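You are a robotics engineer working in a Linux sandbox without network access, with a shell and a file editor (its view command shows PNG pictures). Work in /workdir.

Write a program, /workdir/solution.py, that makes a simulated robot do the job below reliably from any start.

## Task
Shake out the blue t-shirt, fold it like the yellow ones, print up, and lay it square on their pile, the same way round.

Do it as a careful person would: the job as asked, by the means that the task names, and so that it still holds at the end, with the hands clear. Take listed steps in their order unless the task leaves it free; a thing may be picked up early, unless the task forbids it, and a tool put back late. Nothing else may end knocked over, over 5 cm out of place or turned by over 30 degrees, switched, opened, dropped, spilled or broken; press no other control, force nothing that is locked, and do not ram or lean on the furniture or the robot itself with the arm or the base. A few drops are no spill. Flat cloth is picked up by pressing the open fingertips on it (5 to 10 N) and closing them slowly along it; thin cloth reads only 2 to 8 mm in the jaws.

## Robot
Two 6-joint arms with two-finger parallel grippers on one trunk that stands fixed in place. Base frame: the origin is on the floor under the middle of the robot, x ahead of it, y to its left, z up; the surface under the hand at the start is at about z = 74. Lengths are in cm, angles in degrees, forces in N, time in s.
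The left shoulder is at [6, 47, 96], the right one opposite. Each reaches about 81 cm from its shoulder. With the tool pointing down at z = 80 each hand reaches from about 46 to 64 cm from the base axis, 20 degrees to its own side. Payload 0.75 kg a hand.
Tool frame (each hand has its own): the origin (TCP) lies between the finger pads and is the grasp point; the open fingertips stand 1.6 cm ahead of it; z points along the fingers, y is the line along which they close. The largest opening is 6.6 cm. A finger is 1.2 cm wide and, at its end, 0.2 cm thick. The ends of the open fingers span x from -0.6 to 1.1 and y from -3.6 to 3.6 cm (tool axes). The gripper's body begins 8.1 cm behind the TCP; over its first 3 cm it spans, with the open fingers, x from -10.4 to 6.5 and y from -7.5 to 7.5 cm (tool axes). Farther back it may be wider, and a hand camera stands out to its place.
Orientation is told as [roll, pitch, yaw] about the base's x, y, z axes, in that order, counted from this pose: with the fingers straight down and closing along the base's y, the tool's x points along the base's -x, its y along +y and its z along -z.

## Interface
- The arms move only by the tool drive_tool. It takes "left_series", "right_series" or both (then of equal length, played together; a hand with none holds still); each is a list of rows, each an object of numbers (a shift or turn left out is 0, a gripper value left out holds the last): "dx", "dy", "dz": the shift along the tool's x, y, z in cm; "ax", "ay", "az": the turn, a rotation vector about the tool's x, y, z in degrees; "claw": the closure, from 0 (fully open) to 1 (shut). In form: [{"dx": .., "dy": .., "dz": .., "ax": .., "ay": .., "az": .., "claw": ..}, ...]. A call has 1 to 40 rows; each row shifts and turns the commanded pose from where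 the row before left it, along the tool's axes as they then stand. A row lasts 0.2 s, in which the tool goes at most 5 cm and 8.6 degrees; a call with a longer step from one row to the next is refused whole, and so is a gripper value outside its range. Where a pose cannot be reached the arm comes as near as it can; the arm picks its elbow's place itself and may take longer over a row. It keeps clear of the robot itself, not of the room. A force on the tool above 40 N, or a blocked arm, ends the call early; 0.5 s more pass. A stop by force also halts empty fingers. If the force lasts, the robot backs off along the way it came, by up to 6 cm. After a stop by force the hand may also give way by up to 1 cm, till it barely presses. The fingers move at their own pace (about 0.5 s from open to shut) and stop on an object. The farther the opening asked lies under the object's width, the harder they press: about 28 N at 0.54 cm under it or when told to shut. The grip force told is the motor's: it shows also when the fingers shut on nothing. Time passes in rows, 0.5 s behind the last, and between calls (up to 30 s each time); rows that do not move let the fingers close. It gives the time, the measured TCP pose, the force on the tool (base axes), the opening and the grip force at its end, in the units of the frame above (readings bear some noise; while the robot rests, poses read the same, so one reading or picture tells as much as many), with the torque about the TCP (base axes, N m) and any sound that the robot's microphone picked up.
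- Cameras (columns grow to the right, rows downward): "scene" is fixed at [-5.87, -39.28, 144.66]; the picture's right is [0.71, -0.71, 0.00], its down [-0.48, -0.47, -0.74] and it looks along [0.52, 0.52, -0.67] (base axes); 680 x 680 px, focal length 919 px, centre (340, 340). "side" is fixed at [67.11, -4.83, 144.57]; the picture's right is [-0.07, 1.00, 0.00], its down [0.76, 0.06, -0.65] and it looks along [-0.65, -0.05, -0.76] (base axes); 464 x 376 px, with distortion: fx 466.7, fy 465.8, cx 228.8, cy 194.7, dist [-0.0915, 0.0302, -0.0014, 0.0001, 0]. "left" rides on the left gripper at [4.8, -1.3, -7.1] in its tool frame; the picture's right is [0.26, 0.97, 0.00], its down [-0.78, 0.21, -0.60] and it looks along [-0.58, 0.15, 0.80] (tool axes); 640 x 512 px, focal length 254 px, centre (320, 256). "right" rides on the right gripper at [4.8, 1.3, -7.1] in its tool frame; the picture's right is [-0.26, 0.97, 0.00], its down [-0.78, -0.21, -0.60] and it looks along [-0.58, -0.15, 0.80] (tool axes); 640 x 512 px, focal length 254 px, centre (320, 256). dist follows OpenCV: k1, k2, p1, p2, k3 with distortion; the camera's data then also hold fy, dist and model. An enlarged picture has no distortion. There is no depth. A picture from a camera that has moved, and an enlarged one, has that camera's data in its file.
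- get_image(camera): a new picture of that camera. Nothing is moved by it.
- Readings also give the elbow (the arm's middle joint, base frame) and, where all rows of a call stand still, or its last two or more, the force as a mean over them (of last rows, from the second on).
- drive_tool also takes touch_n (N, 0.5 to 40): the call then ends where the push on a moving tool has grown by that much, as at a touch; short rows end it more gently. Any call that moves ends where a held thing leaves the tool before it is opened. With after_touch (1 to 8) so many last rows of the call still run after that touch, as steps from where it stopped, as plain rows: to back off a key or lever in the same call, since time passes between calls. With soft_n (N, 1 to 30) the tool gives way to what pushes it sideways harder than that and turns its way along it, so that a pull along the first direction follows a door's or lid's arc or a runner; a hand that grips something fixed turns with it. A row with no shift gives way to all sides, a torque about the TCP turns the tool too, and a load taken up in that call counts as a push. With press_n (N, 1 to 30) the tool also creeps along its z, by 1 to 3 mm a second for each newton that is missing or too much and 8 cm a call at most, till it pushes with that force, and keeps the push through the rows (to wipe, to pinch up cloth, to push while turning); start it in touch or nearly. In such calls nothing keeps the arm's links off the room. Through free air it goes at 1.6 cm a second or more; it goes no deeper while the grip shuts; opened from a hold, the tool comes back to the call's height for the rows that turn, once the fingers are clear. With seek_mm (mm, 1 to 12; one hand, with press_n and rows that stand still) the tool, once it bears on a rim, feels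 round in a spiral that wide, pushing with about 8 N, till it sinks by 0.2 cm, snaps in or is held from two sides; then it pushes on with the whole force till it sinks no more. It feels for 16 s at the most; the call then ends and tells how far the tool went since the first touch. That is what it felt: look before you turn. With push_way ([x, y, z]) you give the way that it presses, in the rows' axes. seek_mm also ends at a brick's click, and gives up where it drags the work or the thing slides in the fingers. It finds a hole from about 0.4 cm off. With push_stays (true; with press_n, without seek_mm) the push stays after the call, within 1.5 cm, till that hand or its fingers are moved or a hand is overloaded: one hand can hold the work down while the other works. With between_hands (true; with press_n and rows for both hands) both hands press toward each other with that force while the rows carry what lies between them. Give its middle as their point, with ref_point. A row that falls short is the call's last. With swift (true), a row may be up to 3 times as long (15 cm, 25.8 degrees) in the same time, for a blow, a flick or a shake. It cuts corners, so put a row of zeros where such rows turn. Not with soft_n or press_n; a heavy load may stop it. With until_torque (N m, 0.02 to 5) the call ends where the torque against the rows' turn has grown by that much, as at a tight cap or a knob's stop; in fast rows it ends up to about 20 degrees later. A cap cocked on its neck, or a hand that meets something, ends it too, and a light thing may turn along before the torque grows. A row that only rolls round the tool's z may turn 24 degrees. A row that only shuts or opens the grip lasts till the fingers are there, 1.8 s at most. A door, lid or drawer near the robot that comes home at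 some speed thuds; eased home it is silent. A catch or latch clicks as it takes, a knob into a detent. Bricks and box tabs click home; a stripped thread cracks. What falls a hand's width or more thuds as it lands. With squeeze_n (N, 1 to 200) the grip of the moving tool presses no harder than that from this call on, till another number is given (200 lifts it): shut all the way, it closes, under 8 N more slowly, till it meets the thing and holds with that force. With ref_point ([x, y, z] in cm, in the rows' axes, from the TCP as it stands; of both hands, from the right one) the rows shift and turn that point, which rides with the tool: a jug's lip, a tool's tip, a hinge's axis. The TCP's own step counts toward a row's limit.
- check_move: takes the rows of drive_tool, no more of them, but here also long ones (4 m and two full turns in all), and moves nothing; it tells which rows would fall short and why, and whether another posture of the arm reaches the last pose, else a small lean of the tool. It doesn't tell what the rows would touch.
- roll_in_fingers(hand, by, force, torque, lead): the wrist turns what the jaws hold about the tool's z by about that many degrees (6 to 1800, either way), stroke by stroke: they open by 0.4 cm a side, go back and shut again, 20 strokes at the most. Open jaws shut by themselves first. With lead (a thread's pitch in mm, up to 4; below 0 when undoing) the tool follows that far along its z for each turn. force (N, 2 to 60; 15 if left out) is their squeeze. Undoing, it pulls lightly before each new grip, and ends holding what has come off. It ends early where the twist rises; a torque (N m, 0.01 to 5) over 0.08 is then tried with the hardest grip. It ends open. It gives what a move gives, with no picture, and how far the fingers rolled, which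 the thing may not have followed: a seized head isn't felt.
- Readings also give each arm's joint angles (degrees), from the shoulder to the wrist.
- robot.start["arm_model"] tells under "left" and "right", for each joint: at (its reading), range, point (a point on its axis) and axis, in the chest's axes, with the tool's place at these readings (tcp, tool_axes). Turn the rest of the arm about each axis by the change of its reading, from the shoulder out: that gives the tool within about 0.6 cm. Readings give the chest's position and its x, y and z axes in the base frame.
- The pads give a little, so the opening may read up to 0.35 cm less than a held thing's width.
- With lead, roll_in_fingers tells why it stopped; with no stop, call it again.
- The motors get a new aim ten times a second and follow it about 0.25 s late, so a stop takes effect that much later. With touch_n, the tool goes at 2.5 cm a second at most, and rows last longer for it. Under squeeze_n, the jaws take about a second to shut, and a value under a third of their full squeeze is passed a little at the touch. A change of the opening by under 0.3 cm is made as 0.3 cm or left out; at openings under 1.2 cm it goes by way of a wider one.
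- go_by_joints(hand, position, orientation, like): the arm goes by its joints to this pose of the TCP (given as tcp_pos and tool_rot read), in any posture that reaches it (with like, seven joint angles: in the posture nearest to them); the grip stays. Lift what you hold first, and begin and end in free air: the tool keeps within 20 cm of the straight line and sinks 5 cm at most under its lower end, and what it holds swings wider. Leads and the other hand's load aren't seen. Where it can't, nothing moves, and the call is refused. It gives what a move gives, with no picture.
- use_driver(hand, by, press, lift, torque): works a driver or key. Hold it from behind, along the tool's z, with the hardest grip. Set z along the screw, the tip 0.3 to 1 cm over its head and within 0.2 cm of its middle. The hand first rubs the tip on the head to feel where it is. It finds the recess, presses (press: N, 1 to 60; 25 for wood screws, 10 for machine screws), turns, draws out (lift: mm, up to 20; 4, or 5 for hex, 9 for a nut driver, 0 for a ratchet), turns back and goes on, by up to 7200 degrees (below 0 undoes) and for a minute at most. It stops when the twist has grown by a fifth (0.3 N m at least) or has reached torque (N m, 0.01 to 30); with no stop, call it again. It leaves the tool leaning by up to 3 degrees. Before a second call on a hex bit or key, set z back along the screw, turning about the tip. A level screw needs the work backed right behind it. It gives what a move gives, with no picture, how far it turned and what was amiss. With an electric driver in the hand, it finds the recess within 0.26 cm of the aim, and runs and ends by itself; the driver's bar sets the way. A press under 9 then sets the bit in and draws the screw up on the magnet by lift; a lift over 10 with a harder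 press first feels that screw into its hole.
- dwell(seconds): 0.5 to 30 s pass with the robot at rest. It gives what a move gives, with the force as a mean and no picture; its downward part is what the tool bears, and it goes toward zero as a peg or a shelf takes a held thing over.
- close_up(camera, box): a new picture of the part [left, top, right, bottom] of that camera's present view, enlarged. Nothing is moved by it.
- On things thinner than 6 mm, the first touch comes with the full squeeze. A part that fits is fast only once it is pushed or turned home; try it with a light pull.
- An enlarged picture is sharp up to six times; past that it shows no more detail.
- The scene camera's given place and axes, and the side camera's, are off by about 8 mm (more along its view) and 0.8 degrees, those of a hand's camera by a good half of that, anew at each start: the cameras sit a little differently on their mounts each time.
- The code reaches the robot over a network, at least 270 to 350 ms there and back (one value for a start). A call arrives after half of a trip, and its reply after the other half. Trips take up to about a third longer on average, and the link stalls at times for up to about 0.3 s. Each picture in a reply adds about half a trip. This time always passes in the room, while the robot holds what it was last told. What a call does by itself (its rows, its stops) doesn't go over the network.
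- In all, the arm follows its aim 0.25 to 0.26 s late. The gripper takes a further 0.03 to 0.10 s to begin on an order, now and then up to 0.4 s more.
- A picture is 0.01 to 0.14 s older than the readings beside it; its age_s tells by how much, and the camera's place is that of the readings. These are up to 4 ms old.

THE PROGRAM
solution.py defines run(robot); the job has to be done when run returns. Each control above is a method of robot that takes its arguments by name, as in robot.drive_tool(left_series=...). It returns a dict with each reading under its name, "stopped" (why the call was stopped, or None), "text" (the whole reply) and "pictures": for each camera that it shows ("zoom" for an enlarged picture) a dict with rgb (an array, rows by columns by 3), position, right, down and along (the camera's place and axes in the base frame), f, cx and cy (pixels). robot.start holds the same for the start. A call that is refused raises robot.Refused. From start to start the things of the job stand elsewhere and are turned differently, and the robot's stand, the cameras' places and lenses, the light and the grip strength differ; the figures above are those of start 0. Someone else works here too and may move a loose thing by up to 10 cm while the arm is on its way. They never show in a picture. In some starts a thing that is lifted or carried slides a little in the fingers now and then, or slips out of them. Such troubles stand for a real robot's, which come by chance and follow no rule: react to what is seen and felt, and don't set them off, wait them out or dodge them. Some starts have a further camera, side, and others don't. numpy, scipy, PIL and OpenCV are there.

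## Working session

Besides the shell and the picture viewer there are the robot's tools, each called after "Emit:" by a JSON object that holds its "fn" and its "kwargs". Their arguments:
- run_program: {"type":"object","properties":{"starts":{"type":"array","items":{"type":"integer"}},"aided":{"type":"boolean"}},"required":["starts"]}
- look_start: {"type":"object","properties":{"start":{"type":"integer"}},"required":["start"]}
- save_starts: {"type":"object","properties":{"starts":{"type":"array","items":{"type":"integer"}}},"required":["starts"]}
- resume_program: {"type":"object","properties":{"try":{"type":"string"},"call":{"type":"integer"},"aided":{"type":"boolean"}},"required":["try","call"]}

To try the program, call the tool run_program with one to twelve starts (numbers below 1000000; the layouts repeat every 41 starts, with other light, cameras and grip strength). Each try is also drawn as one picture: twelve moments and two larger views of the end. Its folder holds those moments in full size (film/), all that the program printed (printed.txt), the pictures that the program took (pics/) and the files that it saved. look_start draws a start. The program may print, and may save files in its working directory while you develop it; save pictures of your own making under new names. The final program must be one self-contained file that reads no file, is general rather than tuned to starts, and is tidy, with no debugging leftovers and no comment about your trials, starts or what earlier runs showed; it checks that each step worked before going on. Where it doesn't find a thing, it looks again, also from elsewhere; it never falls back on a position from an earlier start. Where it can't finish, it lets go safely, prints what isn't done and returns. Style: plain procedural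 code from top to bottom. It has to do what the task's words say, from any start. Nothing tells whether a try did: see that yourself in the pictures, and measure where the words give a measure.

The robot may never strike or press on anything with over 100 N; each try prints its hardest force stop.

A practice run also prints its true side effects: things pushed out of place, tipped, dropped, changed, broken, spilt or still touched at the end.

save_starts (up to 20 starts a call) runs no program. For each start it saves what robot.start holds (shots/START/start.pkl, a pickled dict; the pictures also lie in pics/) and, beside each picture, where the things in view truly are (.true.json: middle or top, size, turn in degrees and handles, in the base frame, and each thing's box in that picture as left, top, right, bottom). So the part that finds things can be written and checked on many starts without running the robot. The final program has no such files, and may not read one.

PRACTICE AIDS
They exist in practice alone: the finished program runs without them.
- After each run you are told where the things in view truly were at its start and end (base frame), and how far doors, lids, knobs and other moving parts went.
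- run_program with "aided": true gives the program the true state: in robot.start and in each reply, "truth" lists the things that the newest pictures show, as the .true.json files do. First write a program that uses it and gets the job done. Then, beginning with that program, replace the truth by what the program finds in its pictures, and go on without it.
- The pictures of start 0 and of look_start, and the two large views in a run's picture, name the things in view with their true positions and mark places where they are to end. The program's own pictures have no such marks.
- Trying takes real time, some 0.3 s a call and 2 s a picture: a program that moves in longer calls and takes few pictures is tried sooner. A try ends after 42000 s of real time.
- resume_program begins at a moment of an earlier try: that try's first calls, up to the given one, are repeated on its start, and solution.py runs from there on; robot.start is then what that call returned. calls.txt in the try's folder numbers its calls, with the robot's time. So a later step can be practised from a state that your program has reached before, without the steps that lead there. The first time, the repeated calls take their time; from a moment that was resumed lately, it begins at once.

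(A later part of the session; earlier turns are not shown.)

```bash
cd /workdir; cat src/h_shake.py src/i_fold.py src/j_pile.py src/k_main.py
```

```text
# ---------------------------------------------------------------- shaking out

LANE_Y, HEM_X = -1.4, 26.4
LANES = {"left": [(22, 9), (62, 15)], "right": [(20, -15), (62, -23)]}


def make_room():
    """Slide the pile to the left if it stands where the shirt is to be spread."""
    def is_clear():
        return left_bound() > LANE_Y + 20.0

    if not is_clear() and see_pile():
        far = max(LANE_Y + 22.5 - left_bound(), 5.0)
        angle = np.clip(-bearing(S.pile.up), -PUSH_TURN * far, 0)
        ahead = np.clip(43.0 - S.pile.middle[0], -0.3 * far, 0.3 * far)
        slide_pile(pile_at(S.pile.middle + [ahead, far], turned(S.pile.up, angle)), is_clear)


def corner_grips(shirt, left, right, turn_to=90, to=LANES):
    """Grips on two corners of the shirt or a little way along its edges, or None."""
    wishes = {}
    for hand, corner in zip(HANDS, (left, right)):
        near = [corner_at(shirt, (corner.index + step) % len(shirt.points)) for step in (0, -6, 6, -12, 12)]
        wishes[hand] = [(point.place - 0.85 * point.out, point.out) for point in near]
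    return plan_grips(wishes, 40, 3.5, turn_to - 90 + wrap(90 - bearing(left.place - right.place)), to)


def held_span(grips):
    return norm(np.subtract(*[grip.spot - grip.way * grip.gap / 2 for grip in grips.values()]))


def pull():
    """The force with which the cloth draws the hands together, friction included."""
    across = unit(S.goal["left"][0] - S.goal["right"][0])
    return float(np.subtract(S.reading["right_ft_force"], S.reading["left_ft_force"]) @ across)


def abreast(x, height, span, y=LANE_Y, turn_to=90, **more):
    """A leg that holds the two spots level and side by side, the left one in the direction `turn_to`."""
    swing = turn_to - 90 + wrap(90 - bearing(S.holding["left"].spot - S.holding["right"].spot))
    places = {hand: above((x, y) + SIDE[hand] * span / 2 * heading(turn_to), height) for hand in HANDS}
    return holding_at(places, swing, **more)


def lift_and_shake(shirt, grips, spans, top):
    """Lift the shirt by two corners, part the hands till it is taut, and shake it. Returns the span."""
    pinch(shirt, grips, edge=True)
    span, S.print_up = spans[0], False
    move({hand: pose(S.goal[hand][0] + 9 * UP) for hand in HANDS}, abreast(40, top - 8, max(span - 3, 25)),
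         abreast(39, top, span))
    for wider in spans[1:]:
        move(abreast(39, top, wider))
        trace("span", wider, pull())
        if pull() > 24.0:
            break
        span = wider
    move(*[abreast(39, top + 2 - drop, span, step=14) for drop in (10, 0, 10, 0)], abreast(39, top + 2, span, rows=2),
         swift=True)
    return span


def spread_by_corners(shirt):
    """Shake the shirt out by two sharp corners that lie far apart, and lay it down away from the robot. Each
    further time, the corner taken last is taken with the one that hung lowest: that leads to the two sleeves."""
    def fresh(corner):
        return min((norm(corner.place - place) for place in S.released), default=0.0)

    def cost(pair):
        kept, new = sorted(pair, key=fresh)
        gain = fresh(new) - 1.2 * norm(kept.place - S.released[0]) if S.released else norm(kept.place - new.place)
        return 12 * (kept.share + new.share) - gain

    if S.load:
        return False
    make_room()
    corners = find_corners(shirt)
    pairs = sorted(((a, b) for a in corners for b in corners if a.place[1] > b.place[1] and norm(a.place - b.place) > 15),
                   key=cost)
    pair, grips = next(((pair, grips) for pair in pairs[:10] if (grips := corner_grips(shirt, *pair))), (None, None))
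    if not grips:
        return False
    new_is_right = fresh(pair[1]) > fresh(pair[0])
    trace("pair", [p is pair for p in pairs].index(True), [c.place.round() for c in pair], [c.place.round() for c in pairs[0]], np.round(S.released))
    span = lift_and_shake(shirt, grips, np.arange(43, np.clip(held_span(grips), 25, 42), -3.4)[::-1], 38.0)
    room = min(span, 2 * (left_bound() - LANE_Y - 3))
    move(abreast(32, 37.0, span, step=3.0), abreast(54, 8.0, room, step=4.0), abreast(62, 3.3, room, step=3.0))
    let_go()
    if new_is_right:
        S.released.reverse()
    return True


def spread_by_hem(shirt):
    """Shake the shirt out by its hem's corners and lay it down toward the robot, print up. If the hands
    would have to cross for that, lay it down turned by a quarter, to be taken anew."""
    hem = find_hem(shirt)
    if hem.misfit > 45 or S.load:
        return False
    make_room()
    natural = sorted(hem.corners, key=lambda corner: -corner.place[1])
    print_up = S.print_up or area(shirt.ink) > 8
    left, right = hem.corners if print_up else hem.corners[::-1] if area(shirt.mask) > 1250 else natural
    grips = abs(wrap(bearing(left.place - right.place) - 90)) < 115 and corner_grips(shirt, left, right)
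    quarter = not grips and left is not natural[0]
    if quarter:
        grips = corner_grips(shirt, *natural, 180, {"left": [(29, -24), (29, 5)], "right": [(59, -24), (59, 5)]})
    if not grips:
        return False
    top, far = SHIRT_LENGTH + 4.0, HEM_X + SHIRT_LENGTH
    span = lift_and_shake(shirt, grips, [held_span(grips) + 0.6], top)
    if quarter:
        side = max(S.right_bound + 9, -26)
        move(abreast(43, top, span, -8, 135), abreast(44, top - 3, span, side, 180, step=3.5),
             abreast(44, -5 - side, span, side, 180), abreast(44, 2.0, span, 5, 180, step=3.5))
    else:
        move(abreast(far, top - 3, span, step=3.5), abreast(far, top - 5, span, rows=2),
             abreast(HEM_X + 1.5, 3.0, span, trail=(-12, 0), step=3.5), abreast(HEM_X, 1.6, span, trail=(-12, 0)))
    let_go((0.0, 0.3) if quarter else (-0.3, 0.0))
    S.print_up = quarter
    return True


def trail_into_lane(hand):
    """Shake the shirt by the one hand that holds it, and lay it down stretched across the lane."""
    def leg(x, y, height, **more):
        return {hand: tips_at(hand, above((x, y), height), tool_axes([0, 0, -40 * SIDE[hand]]))} | more

    S.print_up = False
    near, far = (min(LANE_Y + 10, left_bound() - 9), LANE_Y - 11)[::SIDE[hand]]
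    move({hand: pose(np.r_[S.goal[hand][0][:2], max(S.goal[hand][0][2], TABLE + 22)])} | aside(OTHER[hand]),
         leg(44, near, 50))
    move(*[leg(44, near, 50 - drop, step=14) for drop in (10, 0, 10, 0)], leg(44, near, 50, rows=2), swift=True)
    move(leg(55, far, 44, step=3.5), leg(55, far, 32), leg(34, near, 2.5, step=3.5))
    let_go()


def drag_into_lane(shirt):
    """Take the shirt by one hand at a corner that it reaches, off the pile too, and stretch it out in the lane."""
    spots = [(corner, corner.place - inset * corner.out) for corner in find_corners(shirt) for inset in (2.2, 5.0)]
    for corner, spot in sorted(spots, key=lambda pair: norm(pair[0].place - pair[1]) - 0.1 * norm(pair[1] - shirt.middle)):
        for hand in HANDS if spot[1] > 0 else HANDS[::-1]:
            grips = grips_on(hand, spot, corner.out, 90, 3.5)
            if grips:
                move(aside(OTHER[hand]))
                pinch(shirt, {hand: min(grips, key=lambda grip: grip.cost)})
                trail_into_lane(hand)
                return True
    return False


# ---------------------------------------------------------------- folding

def fold_side(shirt):
    """Fold one side under: lift the line of the crease till the side hangs from it, and lay it back. The first
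    crease is set farther in, since laying the second one draws some of it out again."""
    lie = lie_of(shirt)
    if not (lie and lie.spread):
        return False
    hand, first = lie.spread[0], len(lie.spread) == 2
    out, half = SIDE[hand] * lie.across, S.pile.width / 2 - (2.25 if first else 1.4)
    near, far = ends_of(shirt, lie.hem + half * out, lie.up)
    grips = plan_grips({hand: [(far - inset * lie.up + max(0.4 * inset - 2.0, 0) * out, out)
                               for inset in (2.3, 3.0, 4.0, 4.5, 5.0, 5.5, 6.0, 6.5, 7.0, 7.5)],
                        OTHER[hand]: [(near + inset * lie.up, out) for inset in (1.5, 2.2, 3.0, 4.0)]}, 20, 4.0)
    if not grips:
        return False
    pinch(shirt, grips)
    taut = 0.4 * unit(grips["left"].spot - grips["right"].spot)
    lift, rest = V.lift, 1.8
    inward = next(by for by in np.arange(lift - rest, -9, -0.5)
                  if norm(grips[hand].spot - by * out - S.shoulder[hand][:2]) < 78.3)
    end = lift - rest - inward + (0.6 if first else -0.5)

    def leg(by, height, **more):
        return holding_at({h: above(g.spot + SIDE[h] * taut + by * out, height) for h, g in grips.items()}, **more)

    trace("fold", inward, end)
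    move(leg(-0.15 * inward, 3.0, step=2.5), leg(-0.6 * inward, 0.6 * lift, step=3.0), leg(-inward, lift, step=3.0),
         leg(-inward, lift, rows=2), leg(end - 5.5, rest + 3, step=2.5))
    trim(HANDS)
    move(leg(end, rest, step=1.5), leg(end, rest))
    let_go(out)
    return True


# ---------------------------------------------------------------- onto the pile

def fold_place(pile, hand, sideways):
    """Where a hand is to put down its end of the cross fold."""
    return pile.middle + (2.4 + 0.25 * SIDE[hand] - pile.length / 2) * pile.up + (sideways + 0.2) * left_of(pile.up)


def run_up(pile):
    """The way from the cross fold's place toward the collars, and how far the right hand reaches along it."""
    end, way = fold_place(pile, "right", -5.3), turned(pile.up, -2.0)
    return way, next((by for by in np.arange(pile.length + 1.0, 12, -0.5)
                      if norm(end + by * way - S.shoulder["right"][:2]) < 78.6), 12.0)


def draw_pile_near(shirt):
    """Slide the pile up beside the strip, since the right hand does not reach its far end otherwise.
    No push comes from the strip's side."""
    def is_near():
        return miss(S.pile, goal) < 0.8 or run_up(S.pile)[1] > S.pile.length - 0.2 and S.pile.middle[1] < 25

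    if not see_pile():
        raise Mishap("the pile of yellow shirts is not to be seen")
    edge = shirt.points[shirt.points[:, 0] < 54, 1].max()
    goal = pile_at((29.0 + S.pile.length / 2, edge + 2.8 + S.pile.width / 2), heading(-4))
    slide_pile(goal, is_near, sides=(-90, 180))
    trace("reach", run_up(S.pile), left_bound(), edge)


def lay_on_pile(shirt):
    """Lift the strip by the line of its cross fold, so that its halves hang back to back, and lay it on the
    pile from the collar's end back. The jaws open wide, to catch the sides that are folded under."""
    lie = lie_of(shirt)
    if not lie or lie.spread:
        return False
    draw_pile_near(shirt)
    pile, (way, start) = S.pile, run_up(S.pile)
    edges = dict(zip(HANDS, ends_of(shirt, lie.hem + (lie.length - pile.length - 0.5) * lie.up, -lie.across)))
    centre, swing = (edges["left"] + edges["right"]) / 2, wrap(bearing(pile.up) - bearing(lie.up))
    plans = (plan_grips({hand: [(centre + SIDE[hand] * half * lie.across, lie.up)] for hand in HANDS}, 10, 6.2,
                        swing, {hand: corners_of(pile)[(hand == "left")::2] for hand in HANDS})
             for half in (4.6, 4.9, 5.3, 5.8))
    grips = next(filter(None, plans), None)
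    if not grips or start < pile.length - 6.0:
        return False
    pinch(shirt, grips)
    hanging, sag = pile.length - 1.0, {"left": 0.0, "right": 1.3}
    sideways = {hand: (grip.spot - centre) @ lie.across + 0.85 * SIDE[hand] for hand, grip in grips.items()}
    ends = {hand: fold_place(pile, hand, sideways[hand]) for hand in HANDS}

    def lifted(height, **more):
        return holding_at({hand: above(centre + sideways[hand] * lie.across, height + 1.5 * sag[hand]) for hand in HANDS},
                          **more)

    def over(by, height, trail=0.0, **more):
        return holding_at({hand: above(ends[hand] + by * way, pile.height + height + sag[hand]) for hand in HANDS},
                          swing, trail * pile.up, **more)

    trace("lay", hanging, start, swing, [(over(0, 1.8, 15)[h][0] + TIP * over(0, 1.8, 15)[h][1][:, 2]).round(1) for h in HANDS])
    move(lifted(4, step=2.0), lifted(hanging + pile.height + 3.5, step=3.0), over(start - 4, hanging + 3.5, step=3.0),
         over(start, hanging + 2.5, step=2.0, rows=3))
    move(over(start - 2, hanging - 1, step=2.5), over(0.5 * hanging, 0.55 * hanging, 8, step=2.5),
         over(3, 4.5, 15, step=2.5))
    trim(HANDS)
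    move(over(0, 1.8, 15, step=1.5), over(0, 1.8, 15))
    let_go(-pile.up)
    S.load = LOAD
    return True


def creasing(view, places, height):
    """How unevenly the blue cloth is shaded at these places."""
    blue = grown(classes_at(view, height) == BLUE, -0.4)
    shade = blue * np.log(from_above(view, view.rgb, height).sum(2) + 30.0)
    fine, coarse = (ndimage.gaussian_filter(shade, blur * SCALE) / (ndimage.gaussian_filter(1.0 * blue, blur * SCALE) + 1e-6)
                    for blur in (0.25, 1.2))
    return np.std((fine - coarse)[places & grown(blue, -0.2)])


def flaws_on_pile():
    """What keeps the blue shirt from lying neatly on the pile."""
    views, pile = look_at_pile(), S.pile
    shirt = find_shirt(views, pile.height + 1.0)
    if not shirt or area(shirt.ink) < 50 or share_on_pile(shirt) < 0.7:
        return ["it does not lie print up on the pile"]
    axes, size = np.array([pile.up, left_of(pile.up)]).T, np.array([pile.length, pile.width]) + 0.5
    rim, top = (shirt.points - pile.middle) @ axes, box_of(shirt.mask, pile.up)
    bounds, ink = np.array([rim.min(0), rim.max(0)]), (GRID[shirt.ink].mean(0) - top.middle) @ axes
    at_fold = rim[rim[:, 0] < bounds[0, 0] + 5.0, 1]
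    plain = grown(shirt.mask, -1.4) & (np.linalg.norm(GRID - top.middle - top.length / 2 * top.up, axis=2) > 8.0)
    flare = max(at_fold.min() - bounds[0, 1], bounds[1, 1] - at_fold.max())
    creases = min(creasing(view, plain, pile.height + 1.0) for view in views)
    trace("seen", area(shirt.mask), area(shirt.ink), shirt=shirt, views=views)
    trace("top", bounds.ravel(), wrap(bearing(top.up) - bearing(pile.up)), top.length, top.width, area(shirt.mask) / top.length / top.width, ink, flare, 100 * creases)
    film("top")
    checks = {"its size differs": np.abs([top.length, top.width] - size).max() < 2.2,
              "its edges are off the pile's": np.abs(np.abs(bounds) - size / 2).max() < 2.2,
              "it is not square": (top.up @ pile.up > heading(8)[0] and flare < 2.5
                                   and area(shirt.mask) > 0.87 * top.length * top.width),
              "its print is off": ink[0] < -3.5 and abs(ink[1]) < 1.8,
              "it is creased": creases < 0.04}
    return [flaw for flaw, passed in checks.items() if not passed]


# ---------------------------------------------------------------- the job

MOST_IN_A_ROW = {lay_on_pile: 3, fold_side: 4, spread_by_hem: 4, spread_by_corners: 7, drag_into_lane: 4}
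MOST_STEPS, MOST_LAYINGS = 40, 3


def clear_hands():
    """Lay down what a mishap has left in the hands, let go, and bring the hands to known poses in free air."""
    held, S.holding = [hand for hand in S.holding if width(hand) > HELD], {}
    if len(held) == 1 and S.goal[held[0]][0][2] > TABLE + 20:
        trail_into_lane(held[0])
    elif held:
        places = {hand: S.goal[hand][0] for hand in held}
        move({hand: pose(above(place, min(place[2] - TABLE, floor_at(place[:2]) + 6))) for hand, place in places.items()})
    let_go()
    low = [hand for hand in HANDS if S.goal[hand][0][2] < TABLE + 19]
    if low:
        move({hand: pose(above(S.goal[hand][0], 23)) for hand in low})
    for hand in HANDS:
        if S.adrift[hand]:
            anchor(hand)


def take_step(taken):
    """Look at the shirt and take the furthest step that its state allows, unless that one keeps failing."""
    shirt = see_shirt()
    for step, most in MOST_IN_A_ROW.items():
        if taken[-most:] != [step] * most:
            taken.append(step)
            trace("STEP", step.__name__)
            if step(shirt):
                return step
            taken.pop()
    raise GiveUp("the blue shirt cannot be gripped where it lies")


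def do_job():
    taken, layings = [], 0
    for _ in range(MOST_STEPS):
        try:
            clear_hands()
            if not S.pile:
                survey()
            if take_step(taken) is lay_on_pile:
                flaws, layings = flaws_on_pile(), layings + 1
                if not flaws:
                    return
                if layings == MOST_LAYINGS:
                    raise GiveUp("the blue shirt is folded, but " + " and ".join(flaws))
                print("Folding the shirt anew:", " and ".join(flaws))
        except (Mishap, S.robot.Refused) as trouble:
            trace("MISHAP", trouble)
            print("Looking again:", trouble)
    raise GiveUp("the blue shirt is not folded and on the pile")


def tidy_up():
    """Let go of everything and put the pile back. Returns whether it is back in its place."""
    for _ in range(3):
        try:
            clear_hands()
            return put_pile_back()
        except (Mishap, S.robot.Refused) as trouble:
            trace("MISHAP", trouble)
            print("Looking again:", trouble)
    return False


def run(robot):
    wake(robot)
    try:
        do_job()
        print("The blue shirt lies folded on the pile.")
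    except GiveUp as reason:
        print("Not done:", reason)
    if not tidy_up():
        print("Not done: the pile is not back in its place")
```

```bash
cd /workdir; cat src/d_cal.py; cat dev/tracer.py; cat dev/sum.sh; cat dev/t31.py; cat dev/t22.py
```

```text
# ---------------------------------------------------------------- cameras

OFFSET_SPREAD = np.array([1.2, 0.5, 0.5, 2.5, 2.0, 2.5, 0.4, 0.4, 0.4, 0.35, 0.35, 0.35])


def as_view(hand, picture, reading):
    """A hand's picture with its camera's place in the tool's axes and the joint angles."""
    place, frame = np.array(reading[hand + "_tcp_pos"]), tool_axes(reading[hand + "_tool_rot"])
    u, _, v = np.linalg.svd(np.array([picture["right"], picture["down"], picture["along"]]).T)
    return SimpleNamespace(hand=hand, rgb=picture["rgb"], q=read_joints(hand, reading), f=picture["f"],
                           centre=np.array([picture["cx"], picture["cy"]]) - 0.5,
                           mount=frame.T @ (picture["position"] - place), mount_axes=frame.T @ u @ v)


def camera_pose(view, offset=None):
    offset = S.offset[view.hand] if offset is None else offset
    place, frame = forward(view.hand, view.q + offset[:6])
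    return place + frame @ (view.mount + offset[9:]), frame @ turn(offset[6:9]) @ view.mount_axes


def find_fingers(views):
    """Pixels that stay dark in all of a hand's views are its own open fingers."""
    brightest = np.max([cv2.blur(v.rgb.astype(np.float32), (3, 3)).max(2) for v in views], axis=0)
    dark = cv2.morphologyEx((brightest < 0.62 * np.median(brightest[:150])).astype(np.uint8),
                            cv2.MORPH_OPEN, np.ones((3, 3)))
    labels = ndimage.label(dark)[0]
    rim = np.r_[labels[-1], labels[250:, 0], labels[250:, -1]]
    return cv2.dilate(np.isin(labels, rim[rim > 0]).astype(np.uint8), np.ones((9, 9))) > 0


def match_views(views):
    """Pairs of rays to the same feature: the views' numbers and the rays in the cameras' axes."""
    sift, found = cv2.SIFT_create(contrastThreshold=0.015), []
    for view in views:
        gray = cv2.cvtColor(np.ascontiguousarray(view.rgb), cv2.COLOR_RGB2GRAY)
        keys, marks = sift.detectAndCompute(gray, (~S.fingers[view.hand]).astype(np.uint8))
        pixels = np.array([key.pt for key in keys]) - 0.25
        found.append(((pixels - view.centre) / view.f, np.sqrt(marks / marks.sum(1)[:, None])))
    pairs = []
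    for i, (spots_i, marks_i) in enumerate(found):
        for j, (spots_j, marks_j) in enumerate(found[:i]):
            unlike = 2 - 2 * marks_i @ marks_j.T
            best, second = np.partition(unlike, 1, axis=1)[:, :2].T
            partner = unlike.argmin(1)
            sure = (best < 0.55 * second) & (unlike.argmin(0)[partner] == np.arange(len(partner)))
            a, b = spots_i[sure], spots_j[partner[sure]]
            if len(a) < 12:
                continue
            agree = cv2.findEssentialMat(a, b, np.eye(3), cv2.RANSAC, 0.999, 1.0 / views[i].f)[1]
            if agree is not None and agree.sum() >= 10:
                pairs += [(i, j, *unit([*p, 1]), *unit([*r, 1])) for p, r, ok in zip(a, b, agree) if ok]
    pairs = np.array(pairs).reshape(-1, 8)
    return pairs[:, 0].astype(int), pairs[:, 1].astype(int), pairs[:, 2:5], pairs[:, 5:]


def calibrate(views):
    """Fit the joints' zero errors and the cameras' mounts, so that matched rays meet, and
    those that meet near the table's top meet on it. Returns whether the fit is good."""
    S.fingers = {hand: find_fingers([v for v in views if v.hand == hand]) for hand in HANDS}
    first, second, rays_a, rays_b = match_views(views)

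    def misses(x):
        offsets = dict(zip(HANDS, x.reshape(2, -1) * OFFSET_SPREAD))
        places, frames = map(np.array, zip(*[camera_pose(v, offsets[v.hand]) for v in views]))
        a = np.einsum("nij,nj->ni", frames[first], rays_a)
        b = np.einsum("nij,nj->ni", frames[second], rays_b)
        span = places[first] - places[second]
        across_a, across_b = np.cross(span, a), np.cross(span, b)
        skew = (across_a * b).sum(1) / np.sqrt((across_a ** 2 + across_b ** 2).sum(1) + 1e-9)
        crossing = np.cross(a, b)
        sine = np.linalg.norm(crossing, axis=1) + 1e-9
        depth = -(across_b * crossing).sum(1) / sine ** 2
        return skew * views[0].f, places[first] + depth[:, None] * a, sine

    x = np.zeros(2 * len(OFFSET_SPREAD))
    for tolerance in (12.0, 12.0, 4.0, 4.0, 1.5, 1.5, 0.6, 0.6, 0.6, 0.6):
        skew, points, sine = misses(x)
        on_table = ((sine > 0.2) & (np.abs(points[:, 2] - TABLE) < 1.0) & (tolerance < 1)
                    & (np.abs(points[:, 0] - 60) < 35) & (np.abs(points[:, 1]) < 50))
        errors = []
        for nudge in np.vstack([0 * x, 1e-3 * np.eye(len(x))]):
            skew, points, _ = misses(x + nudge)
            errors.append(np.r_[skew, 1.5 * (points[on_table, 2] - TABLE)])
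        error, slope = errors[0], (np.array(errors[1:]) - errors[0]).T / 1e-3
        weighed = slope.T / (1 + (error / tolerance) ** 2) / 0.6 ** 2
        x -= np.linalg.solve(weighed @ slope + np.eye(len(x)), weighed @ error + x)
    S.offset = dict(zip(HANDS, x.reshape(2, -1) * OFFSET_SPREAD))
    fits = np.abs(misses(x)[0]) < 0.7
    trace("calibration", len(first), fits.mean(), on_table.sum(), np.median(points[on_table, 2]), S.offset)
    return fits.sum() > 300 and fits.mean() > 0.6


import os, time, pickle
T = SimpleNamespace(t0=time.time(), n=0, k=0, last=time.time())
np.set_printoptions(suppress=True, linewidth=250, precision=2)
def start_id():
    try: return int(os.getcwd().split('start')[-1].split('_')[0])
    except Exception: return -1
def blue():
    for t in (S.reading.get('truth') or []):
        if 'blue' in t['name']: T.blue = t
    return getattr(T, 'blue', None)
def trace(*a, reading=False, view=None, image=None, data=None, shirt=None, views=None):
    s = ' '.join(('%.2f' % x) if isinstance(x, float) else str(x) for x in a)
    if reading or view is not None: T.n += 1
    if reading:
        r = S.reading
        s = '#%d %s real %.0f t %.1f %s' % (T.n, s, time.time() - T.t0, r['time_s'], r['stopped'] or '')
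        for h in HANDS:
            p, f = true_pose(h)
            s += '\n      %s goal %s err %s tilt %.0f F %s w %.2f' % (h[0], S.goal[h][0].round(1), (p - S.goal[h][0]).round(1), np.degrees(np.arccos(min(-f[2, 2], 1))), r[h + '_ft_force'], r[h + '_grip_width'])
        for k in r:
            if 'reach' in k or 'sound' in k or 'heard' in k: s += '\n      !! %s %s' % (k, r[k])
        b = blue()
        if b: s += '\n      own %s neck %s open %s' % (b.get('own_corners'), b.get('neck'), b.get('lies_open'))
    if view is not None:
        s = '#%d %s' % (T.n, s)
        cv2.imwrite('v%03d.png' % T.n, view.rgb[..., ::-1])
        with open('v%03d.pkl' % T.n, 'wb') as f:
            pickle.dump(({k: v for k, v in vars(view).items() if k != 'rgb'}, S.offset, S.reading.get('truth')), f)
    if shirt is not None: image=show(views,shirt.mask,[c.place for c in find_corners(shirt)],ink=shirt.ink)
    if image is not None:
        T.k += 1
        cv2.imwrite('i%03d_%s.jpg' % (T.n, a[0]), np.ascontiguousarray(image[..., ::-1]))
    if data is not None:
        with open('d%03d_%s.pkl' % (T.n, a[0]), 'wb') as f: pickle.dump(data, f)
    with open('trace.txt', 'a') as f: f.write(s + '\n')
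def film(tag, more=()):
    for c in ['side' if 'side' in S.robot.start['pictures'] else 'scene', *more]:
        p = S.robot.get_image(camera=c)['pictures'][c]; T.n += 1
        trace(tag + '_' + c, image=p['rgb'])

def show(views,mask=None,marks=(),height=0.3,box=(14,76,-48,48),lines=(),ink=None):
    ims=np.array([from_above(v,np.dstack([v.rgb,(~S.fingers[v.hand]).astype(np.uint8)]),height) for v in views])
    sl=np.where(ims[...,3]>0,[slant(v) for v in views],999); im=np.take_along_axis(ims[...,:3],sl.argmin(0)[None,...,None],0)[0].copy()
    px=lambda p:tuple(int(round(x)) for x in ((np.array(p)[:2]-ORIGIN)*SCALE)[::-1])
    for m,c in((mask,(255,255,255)),(ink,(0,255,0))):
        if m is not None: cv2.drawContours(im,cv2.findContours(m.astype(np.uint8),cv2.RETR_LIST,1)[0],-1,c,1)
    for m in marks: cv2.circle(im,px(m),2,(255,0,255),-1)
    for l in lines:
        for a,b in zip(l[:-1],l[1:]): cv2.line(im,px(a),px(b),(0,255,255),1)
    i0,j0=((np.array(box[::2])-ORIGIN)*SCALE).astype(int); i1,j1=((np.array(box[1::2])-ORIGIN)*SCALE).astype(int)
    return im[i0:i1,j0:j1][::-1,::-1].copy()
#!/bin/bash
cd /workdir; for d in runs/$1_*; do echo "== ${d:5} $(grep ^variant $d/trace.txt | cut -c9-)"; grep -E '^(top |flaws)' $d/trace.txt | cut -c1-170 | tr '\n' ' '; echo; grep -E '^(STEP|MISHAP|hem|lay |fold )' $d/trace.txt | awk '{ if($1=="hem") printf "h%.0f ", $2; else if($1=="MISHAP") printf "[%s] ", substr($0,8,50); else if($1=="lay") printf "LAY "; else if($1=="fold") printf "F "; else if($1=="STEP" && $2=="lay_on_pile") printf "| "; else if ($2=="spread_by_corners") printf "C "; else if ($2=="drag_into_lane") printf "D ";}'; echo; done
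# recovery sequences with the grips drawn in
from lib import *
import big
ims=[];lab=[]; s=3.0
for a in sys.argv[2:]:
    run,i0=a.split(':'); r,st=run.split('_'); G=big.groups(f'{r}_start{st}'); ks=list(G); t=open(f'/workdir/runs/{r}_start{st}/trace.txt').read().split('\nseen ')[1:]
    for i in range(int(i0),int(i0)+int(sys.argv[1])):
        if i>=len(ks): ims.append(np.zeros((4,4,3),np.uint8)); lab.append(''); continue
        im=big.hi(G[ks[i]],(20,74,-30,28),s,ticks=False); px=lambda p:(int((28-p[1])*s),int((74-p[0])*s))
        m=re.search(r'\npinch (.*)',t[i]); P=[np.array(x.split(','),float) for x in re.findall(r'array\(\[(.*?)\]',m.group(1))] if m else []
        for p,c in zip(P,((0,255,0),(255,0,255))): cv2.circle(im,px(p),4,c,1)
        step=re.findall(r'STEP (\w+)',t[i]); ims.append(im); lab.append(f'{st}:{i} '+(step[-1].split('_')[-1][:4] if step else ''))
grid(ims,int(sys.argv[1]),'/workdir/v/a.jpg',labels=lab)
# final packages: ortho view + oblique view
from lib import *
import big
ims=[];lab=[]
for a in sys.argv[1:]:
    r,s=a.split('_'); d=f'/workdir/runs/{r}_start{s}/'; txt=open(d+'trace.txt').read()
    if '\ntop ' not in txt: continue
    os.environ['NV']='2'; G=big.groups(f'{r}_start{s}')
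    t=txt[:(txt.index if os.environ.get('FIRST') else txt.rindex)('\ntop ')]; n=int(re.findall(r'#(\d+)',t)[-1])
    P=[l for l in t.split('\n') if l.startswith('pile')][-1]; c=np.array(P.split('[')[1].split(']')[0].split(),float)
    ims.append(big.hi(G[n][:1],(c[0]-15,c[0]+15,c[1]-15,c[1]+15),11,z=79.2)); lab.append(s)
    f=sorted(glob.glob(d+'i*_top_s*.jpg'))[0 if os.environ.get('FIRST') else -1]; im=cv2.imread(f)[...,::-1]; r_,g,b=np.moveaxis(im.astype(int),2,0); m=largest((b-r_>25)&(cv2.dilate(((r_>120)&(g>0.72*r_)&(b<0.45*g)).astype(np.uint8),np.ones((61,61)))>0))
    y,x=[int(v.mean()) for v in np.nonzero(m)] if m.any() else (200,200); h=75 if im.shape[0]<500 else 110
    im=cv2.copyMakeBorder(im,h,h,h,h,0)[y:y+2*h,x:x+2*h]; ims.append(cv2.resize(im,(330,330),interpolation=cv2.INTER_CUBIC)); lab.append('')
grid(ims,6,'/workdir/v/a.jpg',labels=lab)
```

```bash
cd /workdir; bash dev/sum.sh 016 | cut -c1-400; cat dev/ed.py; sed -n 1,200p dev/mock.py | head -120
```

```text
== 016_start82 {'n': 0, 'lift': 13.5}
top [-10.69  -8.32  11.64  11.12] 3.00 22.03 19.24 0.92 [-5.29 -0.54] 2.15 2.71 flaws [] 
| h286 C | h18 | F | F | LAY | h196 C D | h250 C | h137 C | h77 C | h160 C | h77 C | h115 C | h143 C | h57 D | h143 C 
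== 016_start83 {'n': 0, 'lift': 12.3}
top [-11.2  -10.86  11.67  10.34] 0.00 22.18 20.68 0.92 [-5.93  0.03] 1.41 2.35 flaws [] 
| h286 C | h16 | F | F | LAY | h186 C D [the left hand cannot reach [ 55. -12. 118.]] [the left hand cannot reach [ 55. -12. 118.]] | h296 C | h129 C | h71 C | h128 C | h33 | h23 [the left hand cannot reach [ 31. -26. 122.]] [the left hand cannot reach [38. 12. 80.]] | h158 C 
== 016_start84 {'n': 0, 'lift': 13.5}
top [-11.39 -11.76  11.97   9.6 ] -5.00 22.28 20.58 0.92 [-5.84  0.14] 2.48 2.67 flaws [] 
| h289 C | h15 | F | F | LAY | h195 C D | h292 C | h122 C | h47 C | h68 C | h69 C | h89 C | h69 C | h103 D | h241 C 
== 016_start86 {'n': 0, 'lift': 12.3}
top [-11.19 -11.2   11.8    9.05] 1.50 22.52 19.87 0.93 [-6.11 -0.19] 1.43 3.28 flaws [] 
| h282 C | h17 | F | F | LAY | h215 C D | h206 C | h134 C | h39 | h60 C | h34 | 
== 016_start87 {'n': 0, 'lift': 13.5}
top [-11.13 -10.5   11.18  10.97] 4.50 21.70 21.09 0.90 [-6.11 -0.16] 1.91 1.99 flaws [] 
| h283 C | h16 | F | F | LAY | h231 C D | h289 C | h95 C | h128 C | h39 | h25 | h34 [the left hand cannot reach [ 70.  10. 122.]] | h245 C | h79 C | h78 C 
== 016_start88 {'n': 0, 'lift': 12.3}
top [-10.9   -9.66  11.58  10.53] 1.00 21.76 19.86 0.92 [-6.18  0.24] 1.62 2.40 flaws [] 
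| h288 C | h16 | F | F | LAY | h204 C D | h167 C | h62 C | h74 C | h20 | h7 | h15 | h32 | C | h119 C 
== 016_start89 {'n': 0, 'lift': 13.5}
top [-10.5  -10.1   11.38   9.94] -1.00 21.29 19.75 0.93 [-6.    0.01] 1.04 2.44 flaws [] 
| h289 C | h15 | F | F | LAY | h227 C D | h159 C | h81 C | h98 C [the pinch missed] | h91 C | h107 C | h37 | 
== 016_start90 {'n': 0, 'lift': 12.3}
top [-11.07 -10.28  11.88   9.66] 1.00 22.38 19.69 0.93 [-6.29  0.8 ] 1.16 2.04 flaws [] 
| h288 C | h19 | F | F | h102 C | h98 C | h15 | F | F | LAY | h213 C D | h312 C | h116 C | h27 | h44 
== 016_start91 {'n': 0, 'lift': 13.5}

| h291 C | h13 | F | F | h118 C | h106 C [an arm fell short] [an arm fell short] | h47 C [the pinch missed] | h48 C | h58 C | h106 C | h40 | h59 C | h117 C | h74 C 
== 016_start92 {'n': 0, 'lift': 12.3}
top [-11.26  -9.75  11.85  10.39] 1.50 22.57 19.78 0.92 [-7.11  0.14] 1.12 2.63 flaws [] 
| h286 C | h15 | F | F | [the pile of yellow shirts is not to be seen] | LAY | h227 C D [the pinch missed] | h236 C D | h254 C | h92 C | h89 C | h49 C | h89 C | h25 | h14 [the left hand cannot reach [ 31. -26. 122.]] 
== 016_start93 {'n': 0, 'lift': 13.5}
top [-11.18 -11.24  11.32   9.32] -2.50 21.88 20.20 0.92 [-5.91 -0.2 ] 1.93 2.16 flaws [] 
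| h285 C | h15 | F | F | LAY | h215 C D | h210 C | h119 C | h93 C [the pinch missed] | h95 C | h108 C | h13 | h13 | h13 | h20 
== 016_start94 {'n': 0, 'lift': 12.3}
top [-11.06 -11.16  11.65   9.21] -5.00 22.26 19.56 0.93 [-5.81 -0.4 ] 2.04 2.48 flaws [] 
| h289 C | h20 | F | F | LAY | h194 C D | h221 C | h125 C | h80 C | h97 C | h56 C | h47 C | h84 C | h52 D | h162 C 
def sub(p,a,b,n=1):
    p='/workdir/'+p; s=open(p).read(); assert s.count(a)>=1,(p,a); open(p,'w').write(s.replace(a,b) if n==0 else s.replace(a,b,n))
def cut(p,a,b,new):
    p='/workdir/'+p; s=open(p).read(); i=s.index(a); j=s.index(b,i) if b else len(s); open(p,'w').write(s[:i]+new+s[j:])
"""Kinematic stand-in for the robot: checks limits and that the code runs."""
import sys, os, pickle, json, glob, numpy as np, importlib.util
N=[]; SH=float(os.environ.get('SH',2.0))
def note(*a):
    if a not in N: N.append(a)
def cloud(mod,h,p,f):
    B=mod.BODY; B=np.vstack([B,(B[:,None]+B).reshape(-1,3)[::3]/2,[[0,0,0]]]); pts=mod.joint_axes(h,mod.inverse(h,p,f))[1]
    ring=[a*f[:,0]+b*f[:,1] for a,b in((4,0),(-4,0),(0,4),(0,-4))]
    arm=[p-f[:,2]*z+r for z in (12,16,20,24) for r in ring]+[pts[2]+t*(pts[3]-pts[2])+4*np.array(r) for t in np.arange(0,1.01,.15) for r in((1,0,0),(-1,0,0),(0,1,0),(0,-1,0),(0,0,1),(0,0,-1))]
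    return np.vstack([p+B@f.T,arm])
def make(mod,s):
    st=pickle.load(open(f'/workdir/shots/{s}/start.pkl','rb')); th=[]
    for f in glob.glob(f'/workdir/shots/{s}/pics/*true.json'): th+=json.load(open(f))['things']
    st['truth']=th
    class Rb:
        class Refused(Exception): pass
        start=st; t=0
        P={h:(np.array(st[h+'_tcp_pos']),mod.tool_axes(st[h+'_tool_rot'])) for h in mod.HANDS}; W={h:6.6 for h in mod.HANDS}
        def rd(self):
            r=dict(st); r['time_s']=self.t; r['stopped']=None; r['text']=''
            for h,(p,f) in self.P.items():
                r[h+'_tcp_pos']=p.round(2).tolist(); r[h+'_tool_rot']=mod.Rotation.from_matrix(f@mod.TOOL_DOWN).as_euler('xyz',degrees=True).tolist(); r[h+'_grip_width']=max(self.W[h],.4)
            return r
        def drive_tool(self,swift=False,**k):
            m=3 if swift else 1
            n=len(k.get('left_series') or k.get('right_series')); assert n<=40; worst=99
            for i in range(n):
                for h in mod.HANDS:
                    if not k.get(h+'_series'): continue
                    r=k[h+'_series'][i]; p,f=self.P[h]; d=np.array([r['dx'],r['dy'],r['dz']]); a=np.array([r['ax'],r['ay'],r['az']])
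                    assert np.linalg.norm(d)<=5*m and np.linalg.norm(a)<=8.6*m,r
                    q0=mod.inverse(h,p,f); self.P[h]=(p+f@d,f@mod.turn(a)); self.W[h]=6.6*(1-r['claw']); q=mod.inverse(h,*self.P[h])
                    if abs(q-q0).max()>25*m: note('JUMP',sys._getframe(2).f_code.co_name,h)
                    if getattr(mod.S,'pile',None) is not None and not mod.body_clear(self.P[h][0]+[0,0,.6],self.P[h][1]) and sys._getframe(2).f_code.co_name!='slide_pile': note('TOUCH',sys._getframe(2).f_code.co_name,h,*(self.P[h][0].round().tolist() if os.environ.get('WHERE') else ()))
                d=np.linalg.norm(cloud(mod,'left',*self.P['left'])[:,None]-cloud(mod,'right',*self.P['right']),axis=2).min()
                if d<worst: worst=d; at=[self.P[h][0].round() for h in mod.HANDS]
            if worst<4.5: note('NEAR',sys._getframe(2).f_code.co_name,round(worst))
            self.t+=.2*n+.85
            return self.rd()
        def go_by_joints(self,hand,position,orientation,like): self.P[hand]=(np.array(position),mod.tool_axes(orientation)); return self.rd()
        def get_image(self,camera): self.t+=.5; return {'pictures':{camera:st['pictures'][camera]}}
        def check_move(self,**k): return {'text':''}
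        def dwell(self,seconds): return self.rd()
    return Rb()

def poly(mod,pts,ink=None):
    import cv2
    m=np.zeros(mod.GRID.shape[:2],np.uint8); cv2.fillPoly(m,[((np.array(pts)-mod.ORIGIN)*mod.SCALE)[:,::-1].round().astype(np.int32)],1)
    return mod.shape_of(m>0,m<0 if ink is None else np.linalg.norm(mod.GRID-ink,axis=2)<5)
def stub(mod,st):
    S=mod.S; th={t['name']+('U' if t.get('foot_top_z',[0,0])[1]>77 else ''):t for t in st['truth']}
    p=th.get('folded yellow t-shirtU') or dict(centre=[45.5,38.2],yaw=-85); up=mod.heading(p['yaw']+90); c=np.array(p['centre'][:2])
    mod.calibrate=lambda v:setattr(S,'fingers',{}) or True
    mod.pile_height=lambda v:4.0
    mod.find_pile=lambda v,h:mod.SimpleNamespace(middle=S.pile.middle if S.pile else c,up=S.pile.up if S.pile else up,height=4.0,length=22.2,width=18.6)
    n=th['checked napkin']; ne=max(q[1] for q in n['corners']+n['own_corners'])
    mod.find_clutter=lambda v:(mod.GRID[...,1]<ne)&(mod.GRID[...,1]>-56)&(abs(mod.GRID[...,0]-n['centre'][0])<5)
    mod.show=lambda *a,**k:np.zeros((4,4,3),np.uint8); mod.has_moved=lambda *a:False; mod.creasing=lambda *a:0.02
    own=np.array(th['blue t-shirt']['own_corners'])[:,:2]; Q=mod.turn(mod.UP*(mod.bearing(own[3]-own[2])-mod.bearing([-4.1,20.1])))[:2,:2]
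    heap=[own[2]+Q@(np.array(q)-[38.1,-20.7]) for q in [(38.3,-23),(46.2,-19),(44,-11),(43,-2),(36,-0.5),(33.2,1.9),(29,-1.6),(27.5,-8),(32,-19),(36,-18)]]
    half=[(0,16.1),(25.5,16.1),(25.5,19.8),(31,20),(38.3,13),(43.5,5),(42,0)]; full=half+[(u,-v) for u,v in half[-2::-1]]; m=mod.LANE_Y
    s1=[(92-x,y) for x,y in [(62,m+16),(39,m+16),(36,m+20),(33,m+19),(28,m+20),(34,m+10),(36,m),(34,m-10),(28,m-21),(38,m-16),(62,m-16)]]
    flat=[(24.7+u,m+v) for u,v in full]
    ST={'heap':lambda:(heap,None),'s1':lambda:(s1,(53,m)),'flat':lambda:(flat,(50.1,m)),'down':lambda:(flat,None),
        'far':lambda:([(62-u*.85,m+v) for u,v in full],(40,m)),'fardown':lambda:([(62-u*.85,m+v) for u,v in full],None),
        'side':lambda:([(44+v,3-u*.75) for u,v in full],None),'rope':lambda:([(33,9),(36,11),(50,2),(59,-8),(54,-15),(46,-9)],None),
        'half':lambda:([(24.7+u,m+4.5+min(v,7.3)) for u,v in full],(50.1,m+4.5)),'strip':lambda:([(24.7+u,m+SH+np.clip(v,-8.2,8.2)) for u,v in full],(50.1,m+SH)),
        'top':lambda:(mod.corners_of(S.pile)[[0,1,3,2]],S.pile.middle-5.5*S.pile.up),'wide':lambda:(S.pile.middle+(mod.corners_of(S.pile)[[0,1,3,2]]-S.pile.middle)*1.17,S.pile.middle-5.5*S.pile.up)}
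    seq=os.environ.get('SEQ','heap s1 flat half strip top').split()
    mod.find_shirt=lambda v,h:poly(mod,*ST[seq[0]]())
    lg=mod.let_go
    def let_go(*a):
        if len(seq)>1 and sys._getframe(1).f_code.co_name!='clear_hands': seq.pop(0)
        lg(*a)
    mod.let_go=let_go
if __name__=='__main__':
    for s in map(int,sys.argv[1:]):
        d=f'/tmp/mock_start{s}'; os.system(f'rm -rf {d}'); os.makedirs(d); os.chdir(d)
        sp=importlib.util.spec_from_file_location('sol','/workdir/solution.py'); mod=importlib.util.module_from_spec(sp); sp.loader.exec_module(mod)
        r=make(mod,s%41); stub(mod,r.start); mod.run(r); print('  ',s,round(r.t),*N); N.clear()
```

```bash
cd /workdir/dev; python3 t31.py 9 016_84:7 016_82:7 016_91:5 016_87:7 016_94:7 016_88:7 2>&1 | tail -3; python3 -c "
from PIL import Image; print(Image.open('/workdir/v/a.jpg').size)"
```

```text
(1566, 972)
```

View /workdir/v/a.jpg

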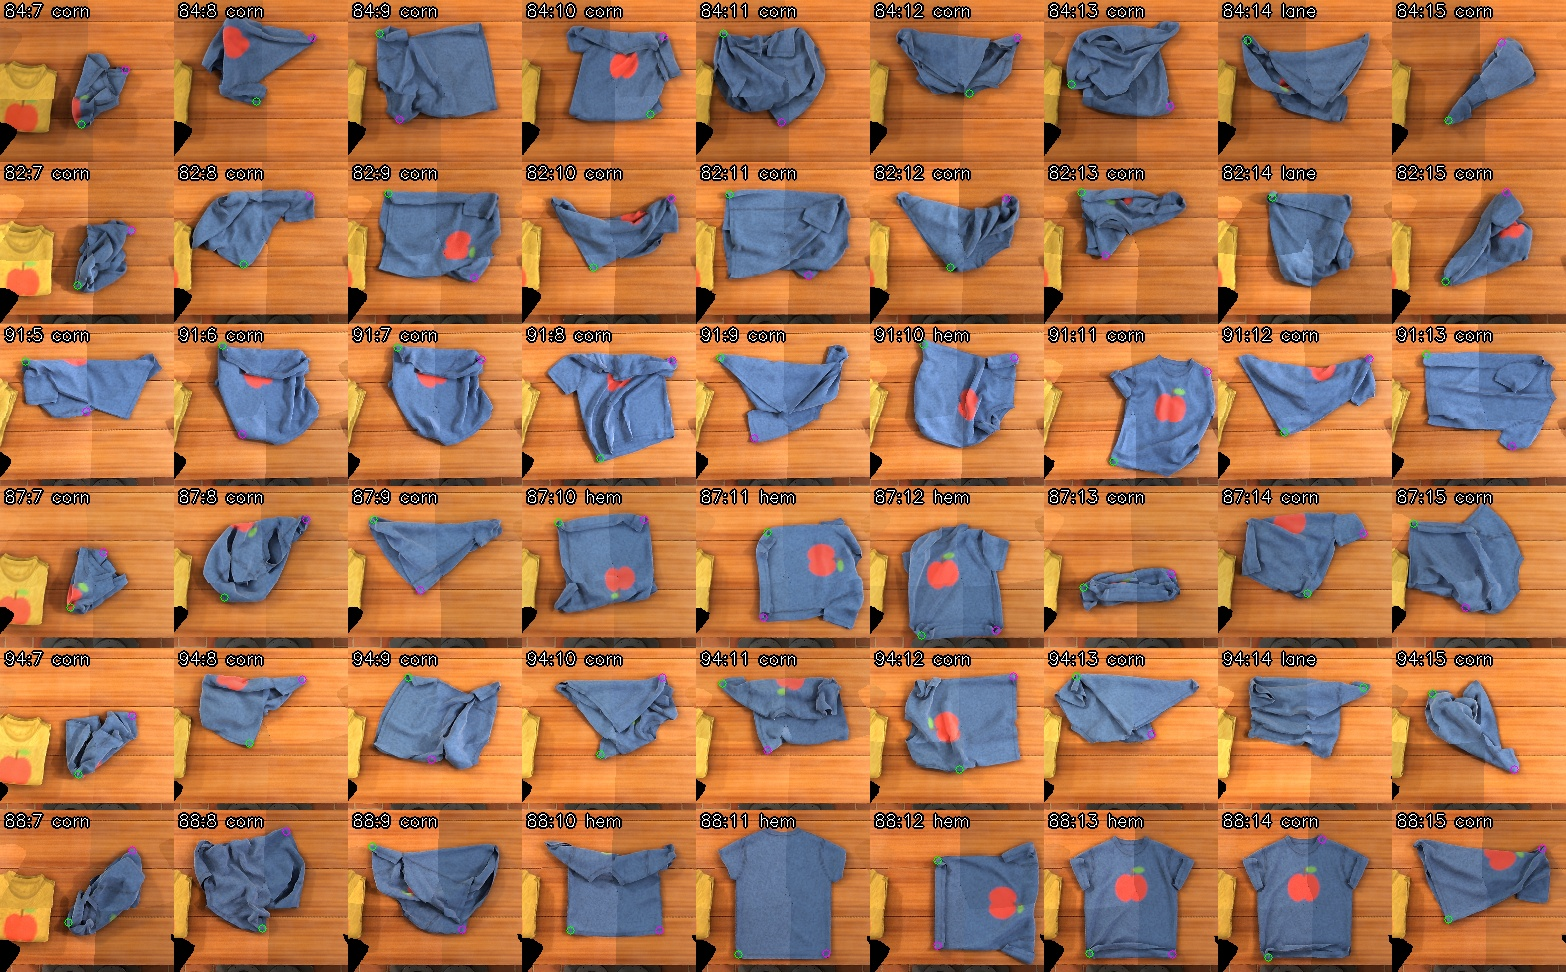

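```bash
cd /workdir/dev; FIRST=1 python3 t22.py 015_73 015_74 015_75 015_76 015_77 015_78 015_79 015_80 015_137 2>&1 | tail -3; ls /workdir/runs | grep 015_; python3 -c "
from PIL import Image; print(Image.open('/workdir/v/a.jpg').size)"; bash sum.sh 015 | grep -E '^(==|top)' | cut -c1-130
```

```text
    r,s=a.split('_'); d=f'/workdir/runs/{r}_start{s}/'; txt=open(d+'trace.txt').read()
                                                            ~~~~^^^^^^^^^^^^^^^
FileNotFoundError: [Errno 2] No such file or directory: '/workdir/runs/015_start77/trace.txt'
015_start102
015_start111
015_start113
015_start137
015_start142
015_start73
015_start74
015_start75
015_start76
015_start78
015_start79
015_start80
(1566, 972)
== 015_start102 {'n': 0, 'taut': 1.0, 'cap': 3.0}
top [-11.27 -10.05  12.65  10.81] 0.50 23.19 20.66 0.93 [-7.   -0.47] 1.07 2.95 flaws [] 
== 015_start111 {'n': 0, 'taut': 0.7, 'cap': 1.0}
top [-11.02 -10.99  11.32   9.84] -0.50 21.80 20.52 0.91 [-6.09 -0.14] 1.88 2.61 flaws [] 
== 015_start113 {'n': 0, 'taut': 0.7, 'cap': 3.0}
top [-11.03  -9.45  11.37  10.16] 3.50 21.59 19.46 0.93 [-6.01 -0.91] 1.53 2.25 flaws [] 
== 015_start137 {'n': 0, 'taut': 1.0, 'cap': 1.0}
top [-11.06  -9.34  11.43   9.54] 1.00 21.77 18.70 0.93 [-5.94  0.13] 1.62 4.78 flaws ['it is creased'] top [-10.56 -10.87  11.89 
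== 015_start142 {'n': 0, 'taut': 1.0, 'cap': 3.0}
top [-11.03 -10.24  11.53   9.58] -1.00 22.10 19.50 0.91 [-5.93 -0.52] 1.65 2.35 flaws [] 
== 015_start73 {'n': 0, 'taut': 0.7, 'cap': 1.0}
top [-11.96 -10.16  12.11  11.71] -1.50 23.39 21.55 0.91 [-6.19  0.4 ] 1.90 1.98 flaws [] 
== 015_start74 {'n': 0, 'taut': 0.7, 'cap': 3.0}
top [-11.   -10.62  11.95   9.39] -4.00 22.29 19.66 0.92 [-6.24  0.29] 1.65 3.04 flaws [] 
== 015_start75 {'n': 0, 'taut': 1.0, 'cap': 1.0}
top [-10.99 -11.16  11.32  10.38] 1.50 21.61 21.28 0.89 [-5.98 -0.32] 2.05 2.04 flaws [] 
== 015_start76 {'n': 0, 'taut': 1.0, 'cap': 3.0}
top [-11.33 -11.29  11.82   9.25] -3.00 22.77 20.11 0.92 [-5.67 -0.55] 1.85 2.42 flaws [] 
== 015_start78 {'n': 0, 'taut': 0.7, 'cap': 1.0}
top [-11.57 -10.64  11.4    9.66] -3.00 22.42 19.91 0.95 [-5.39  0.48] 1.10 3.94 flaws [] 
== 015_start79 {'n': 0, 'taut': 0.7, 'cap': 3.0}
top [-10.91  -8.99  11.83  10.29] 1.50 22.32 18.91 0.91 [-5.8   0.12] 1.66 2.26 flaws [] 
== 015_start80 {'n': 0, 'taut': 1.0, 'cap': 1.0}
top [-11.   -10.55  11.57   8.79] -1.50 22.08 19.02 0.94 [-6.29 -0.03] 1.24 1.90 flaws [] 
```

```bash
cd /workdir/dev; FIRST=1 python3 t22.py 015_73 015_74 015_75 015_76 015_78 015_79 015_80 015_137 015_111 015_113 015_142 015_102 2>&1 | tail -3; python3 -c "
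from PIL import Image; print(Image.open('/workdir/v/a.jpg').size)"
```

```text
(1986, 1320)
```

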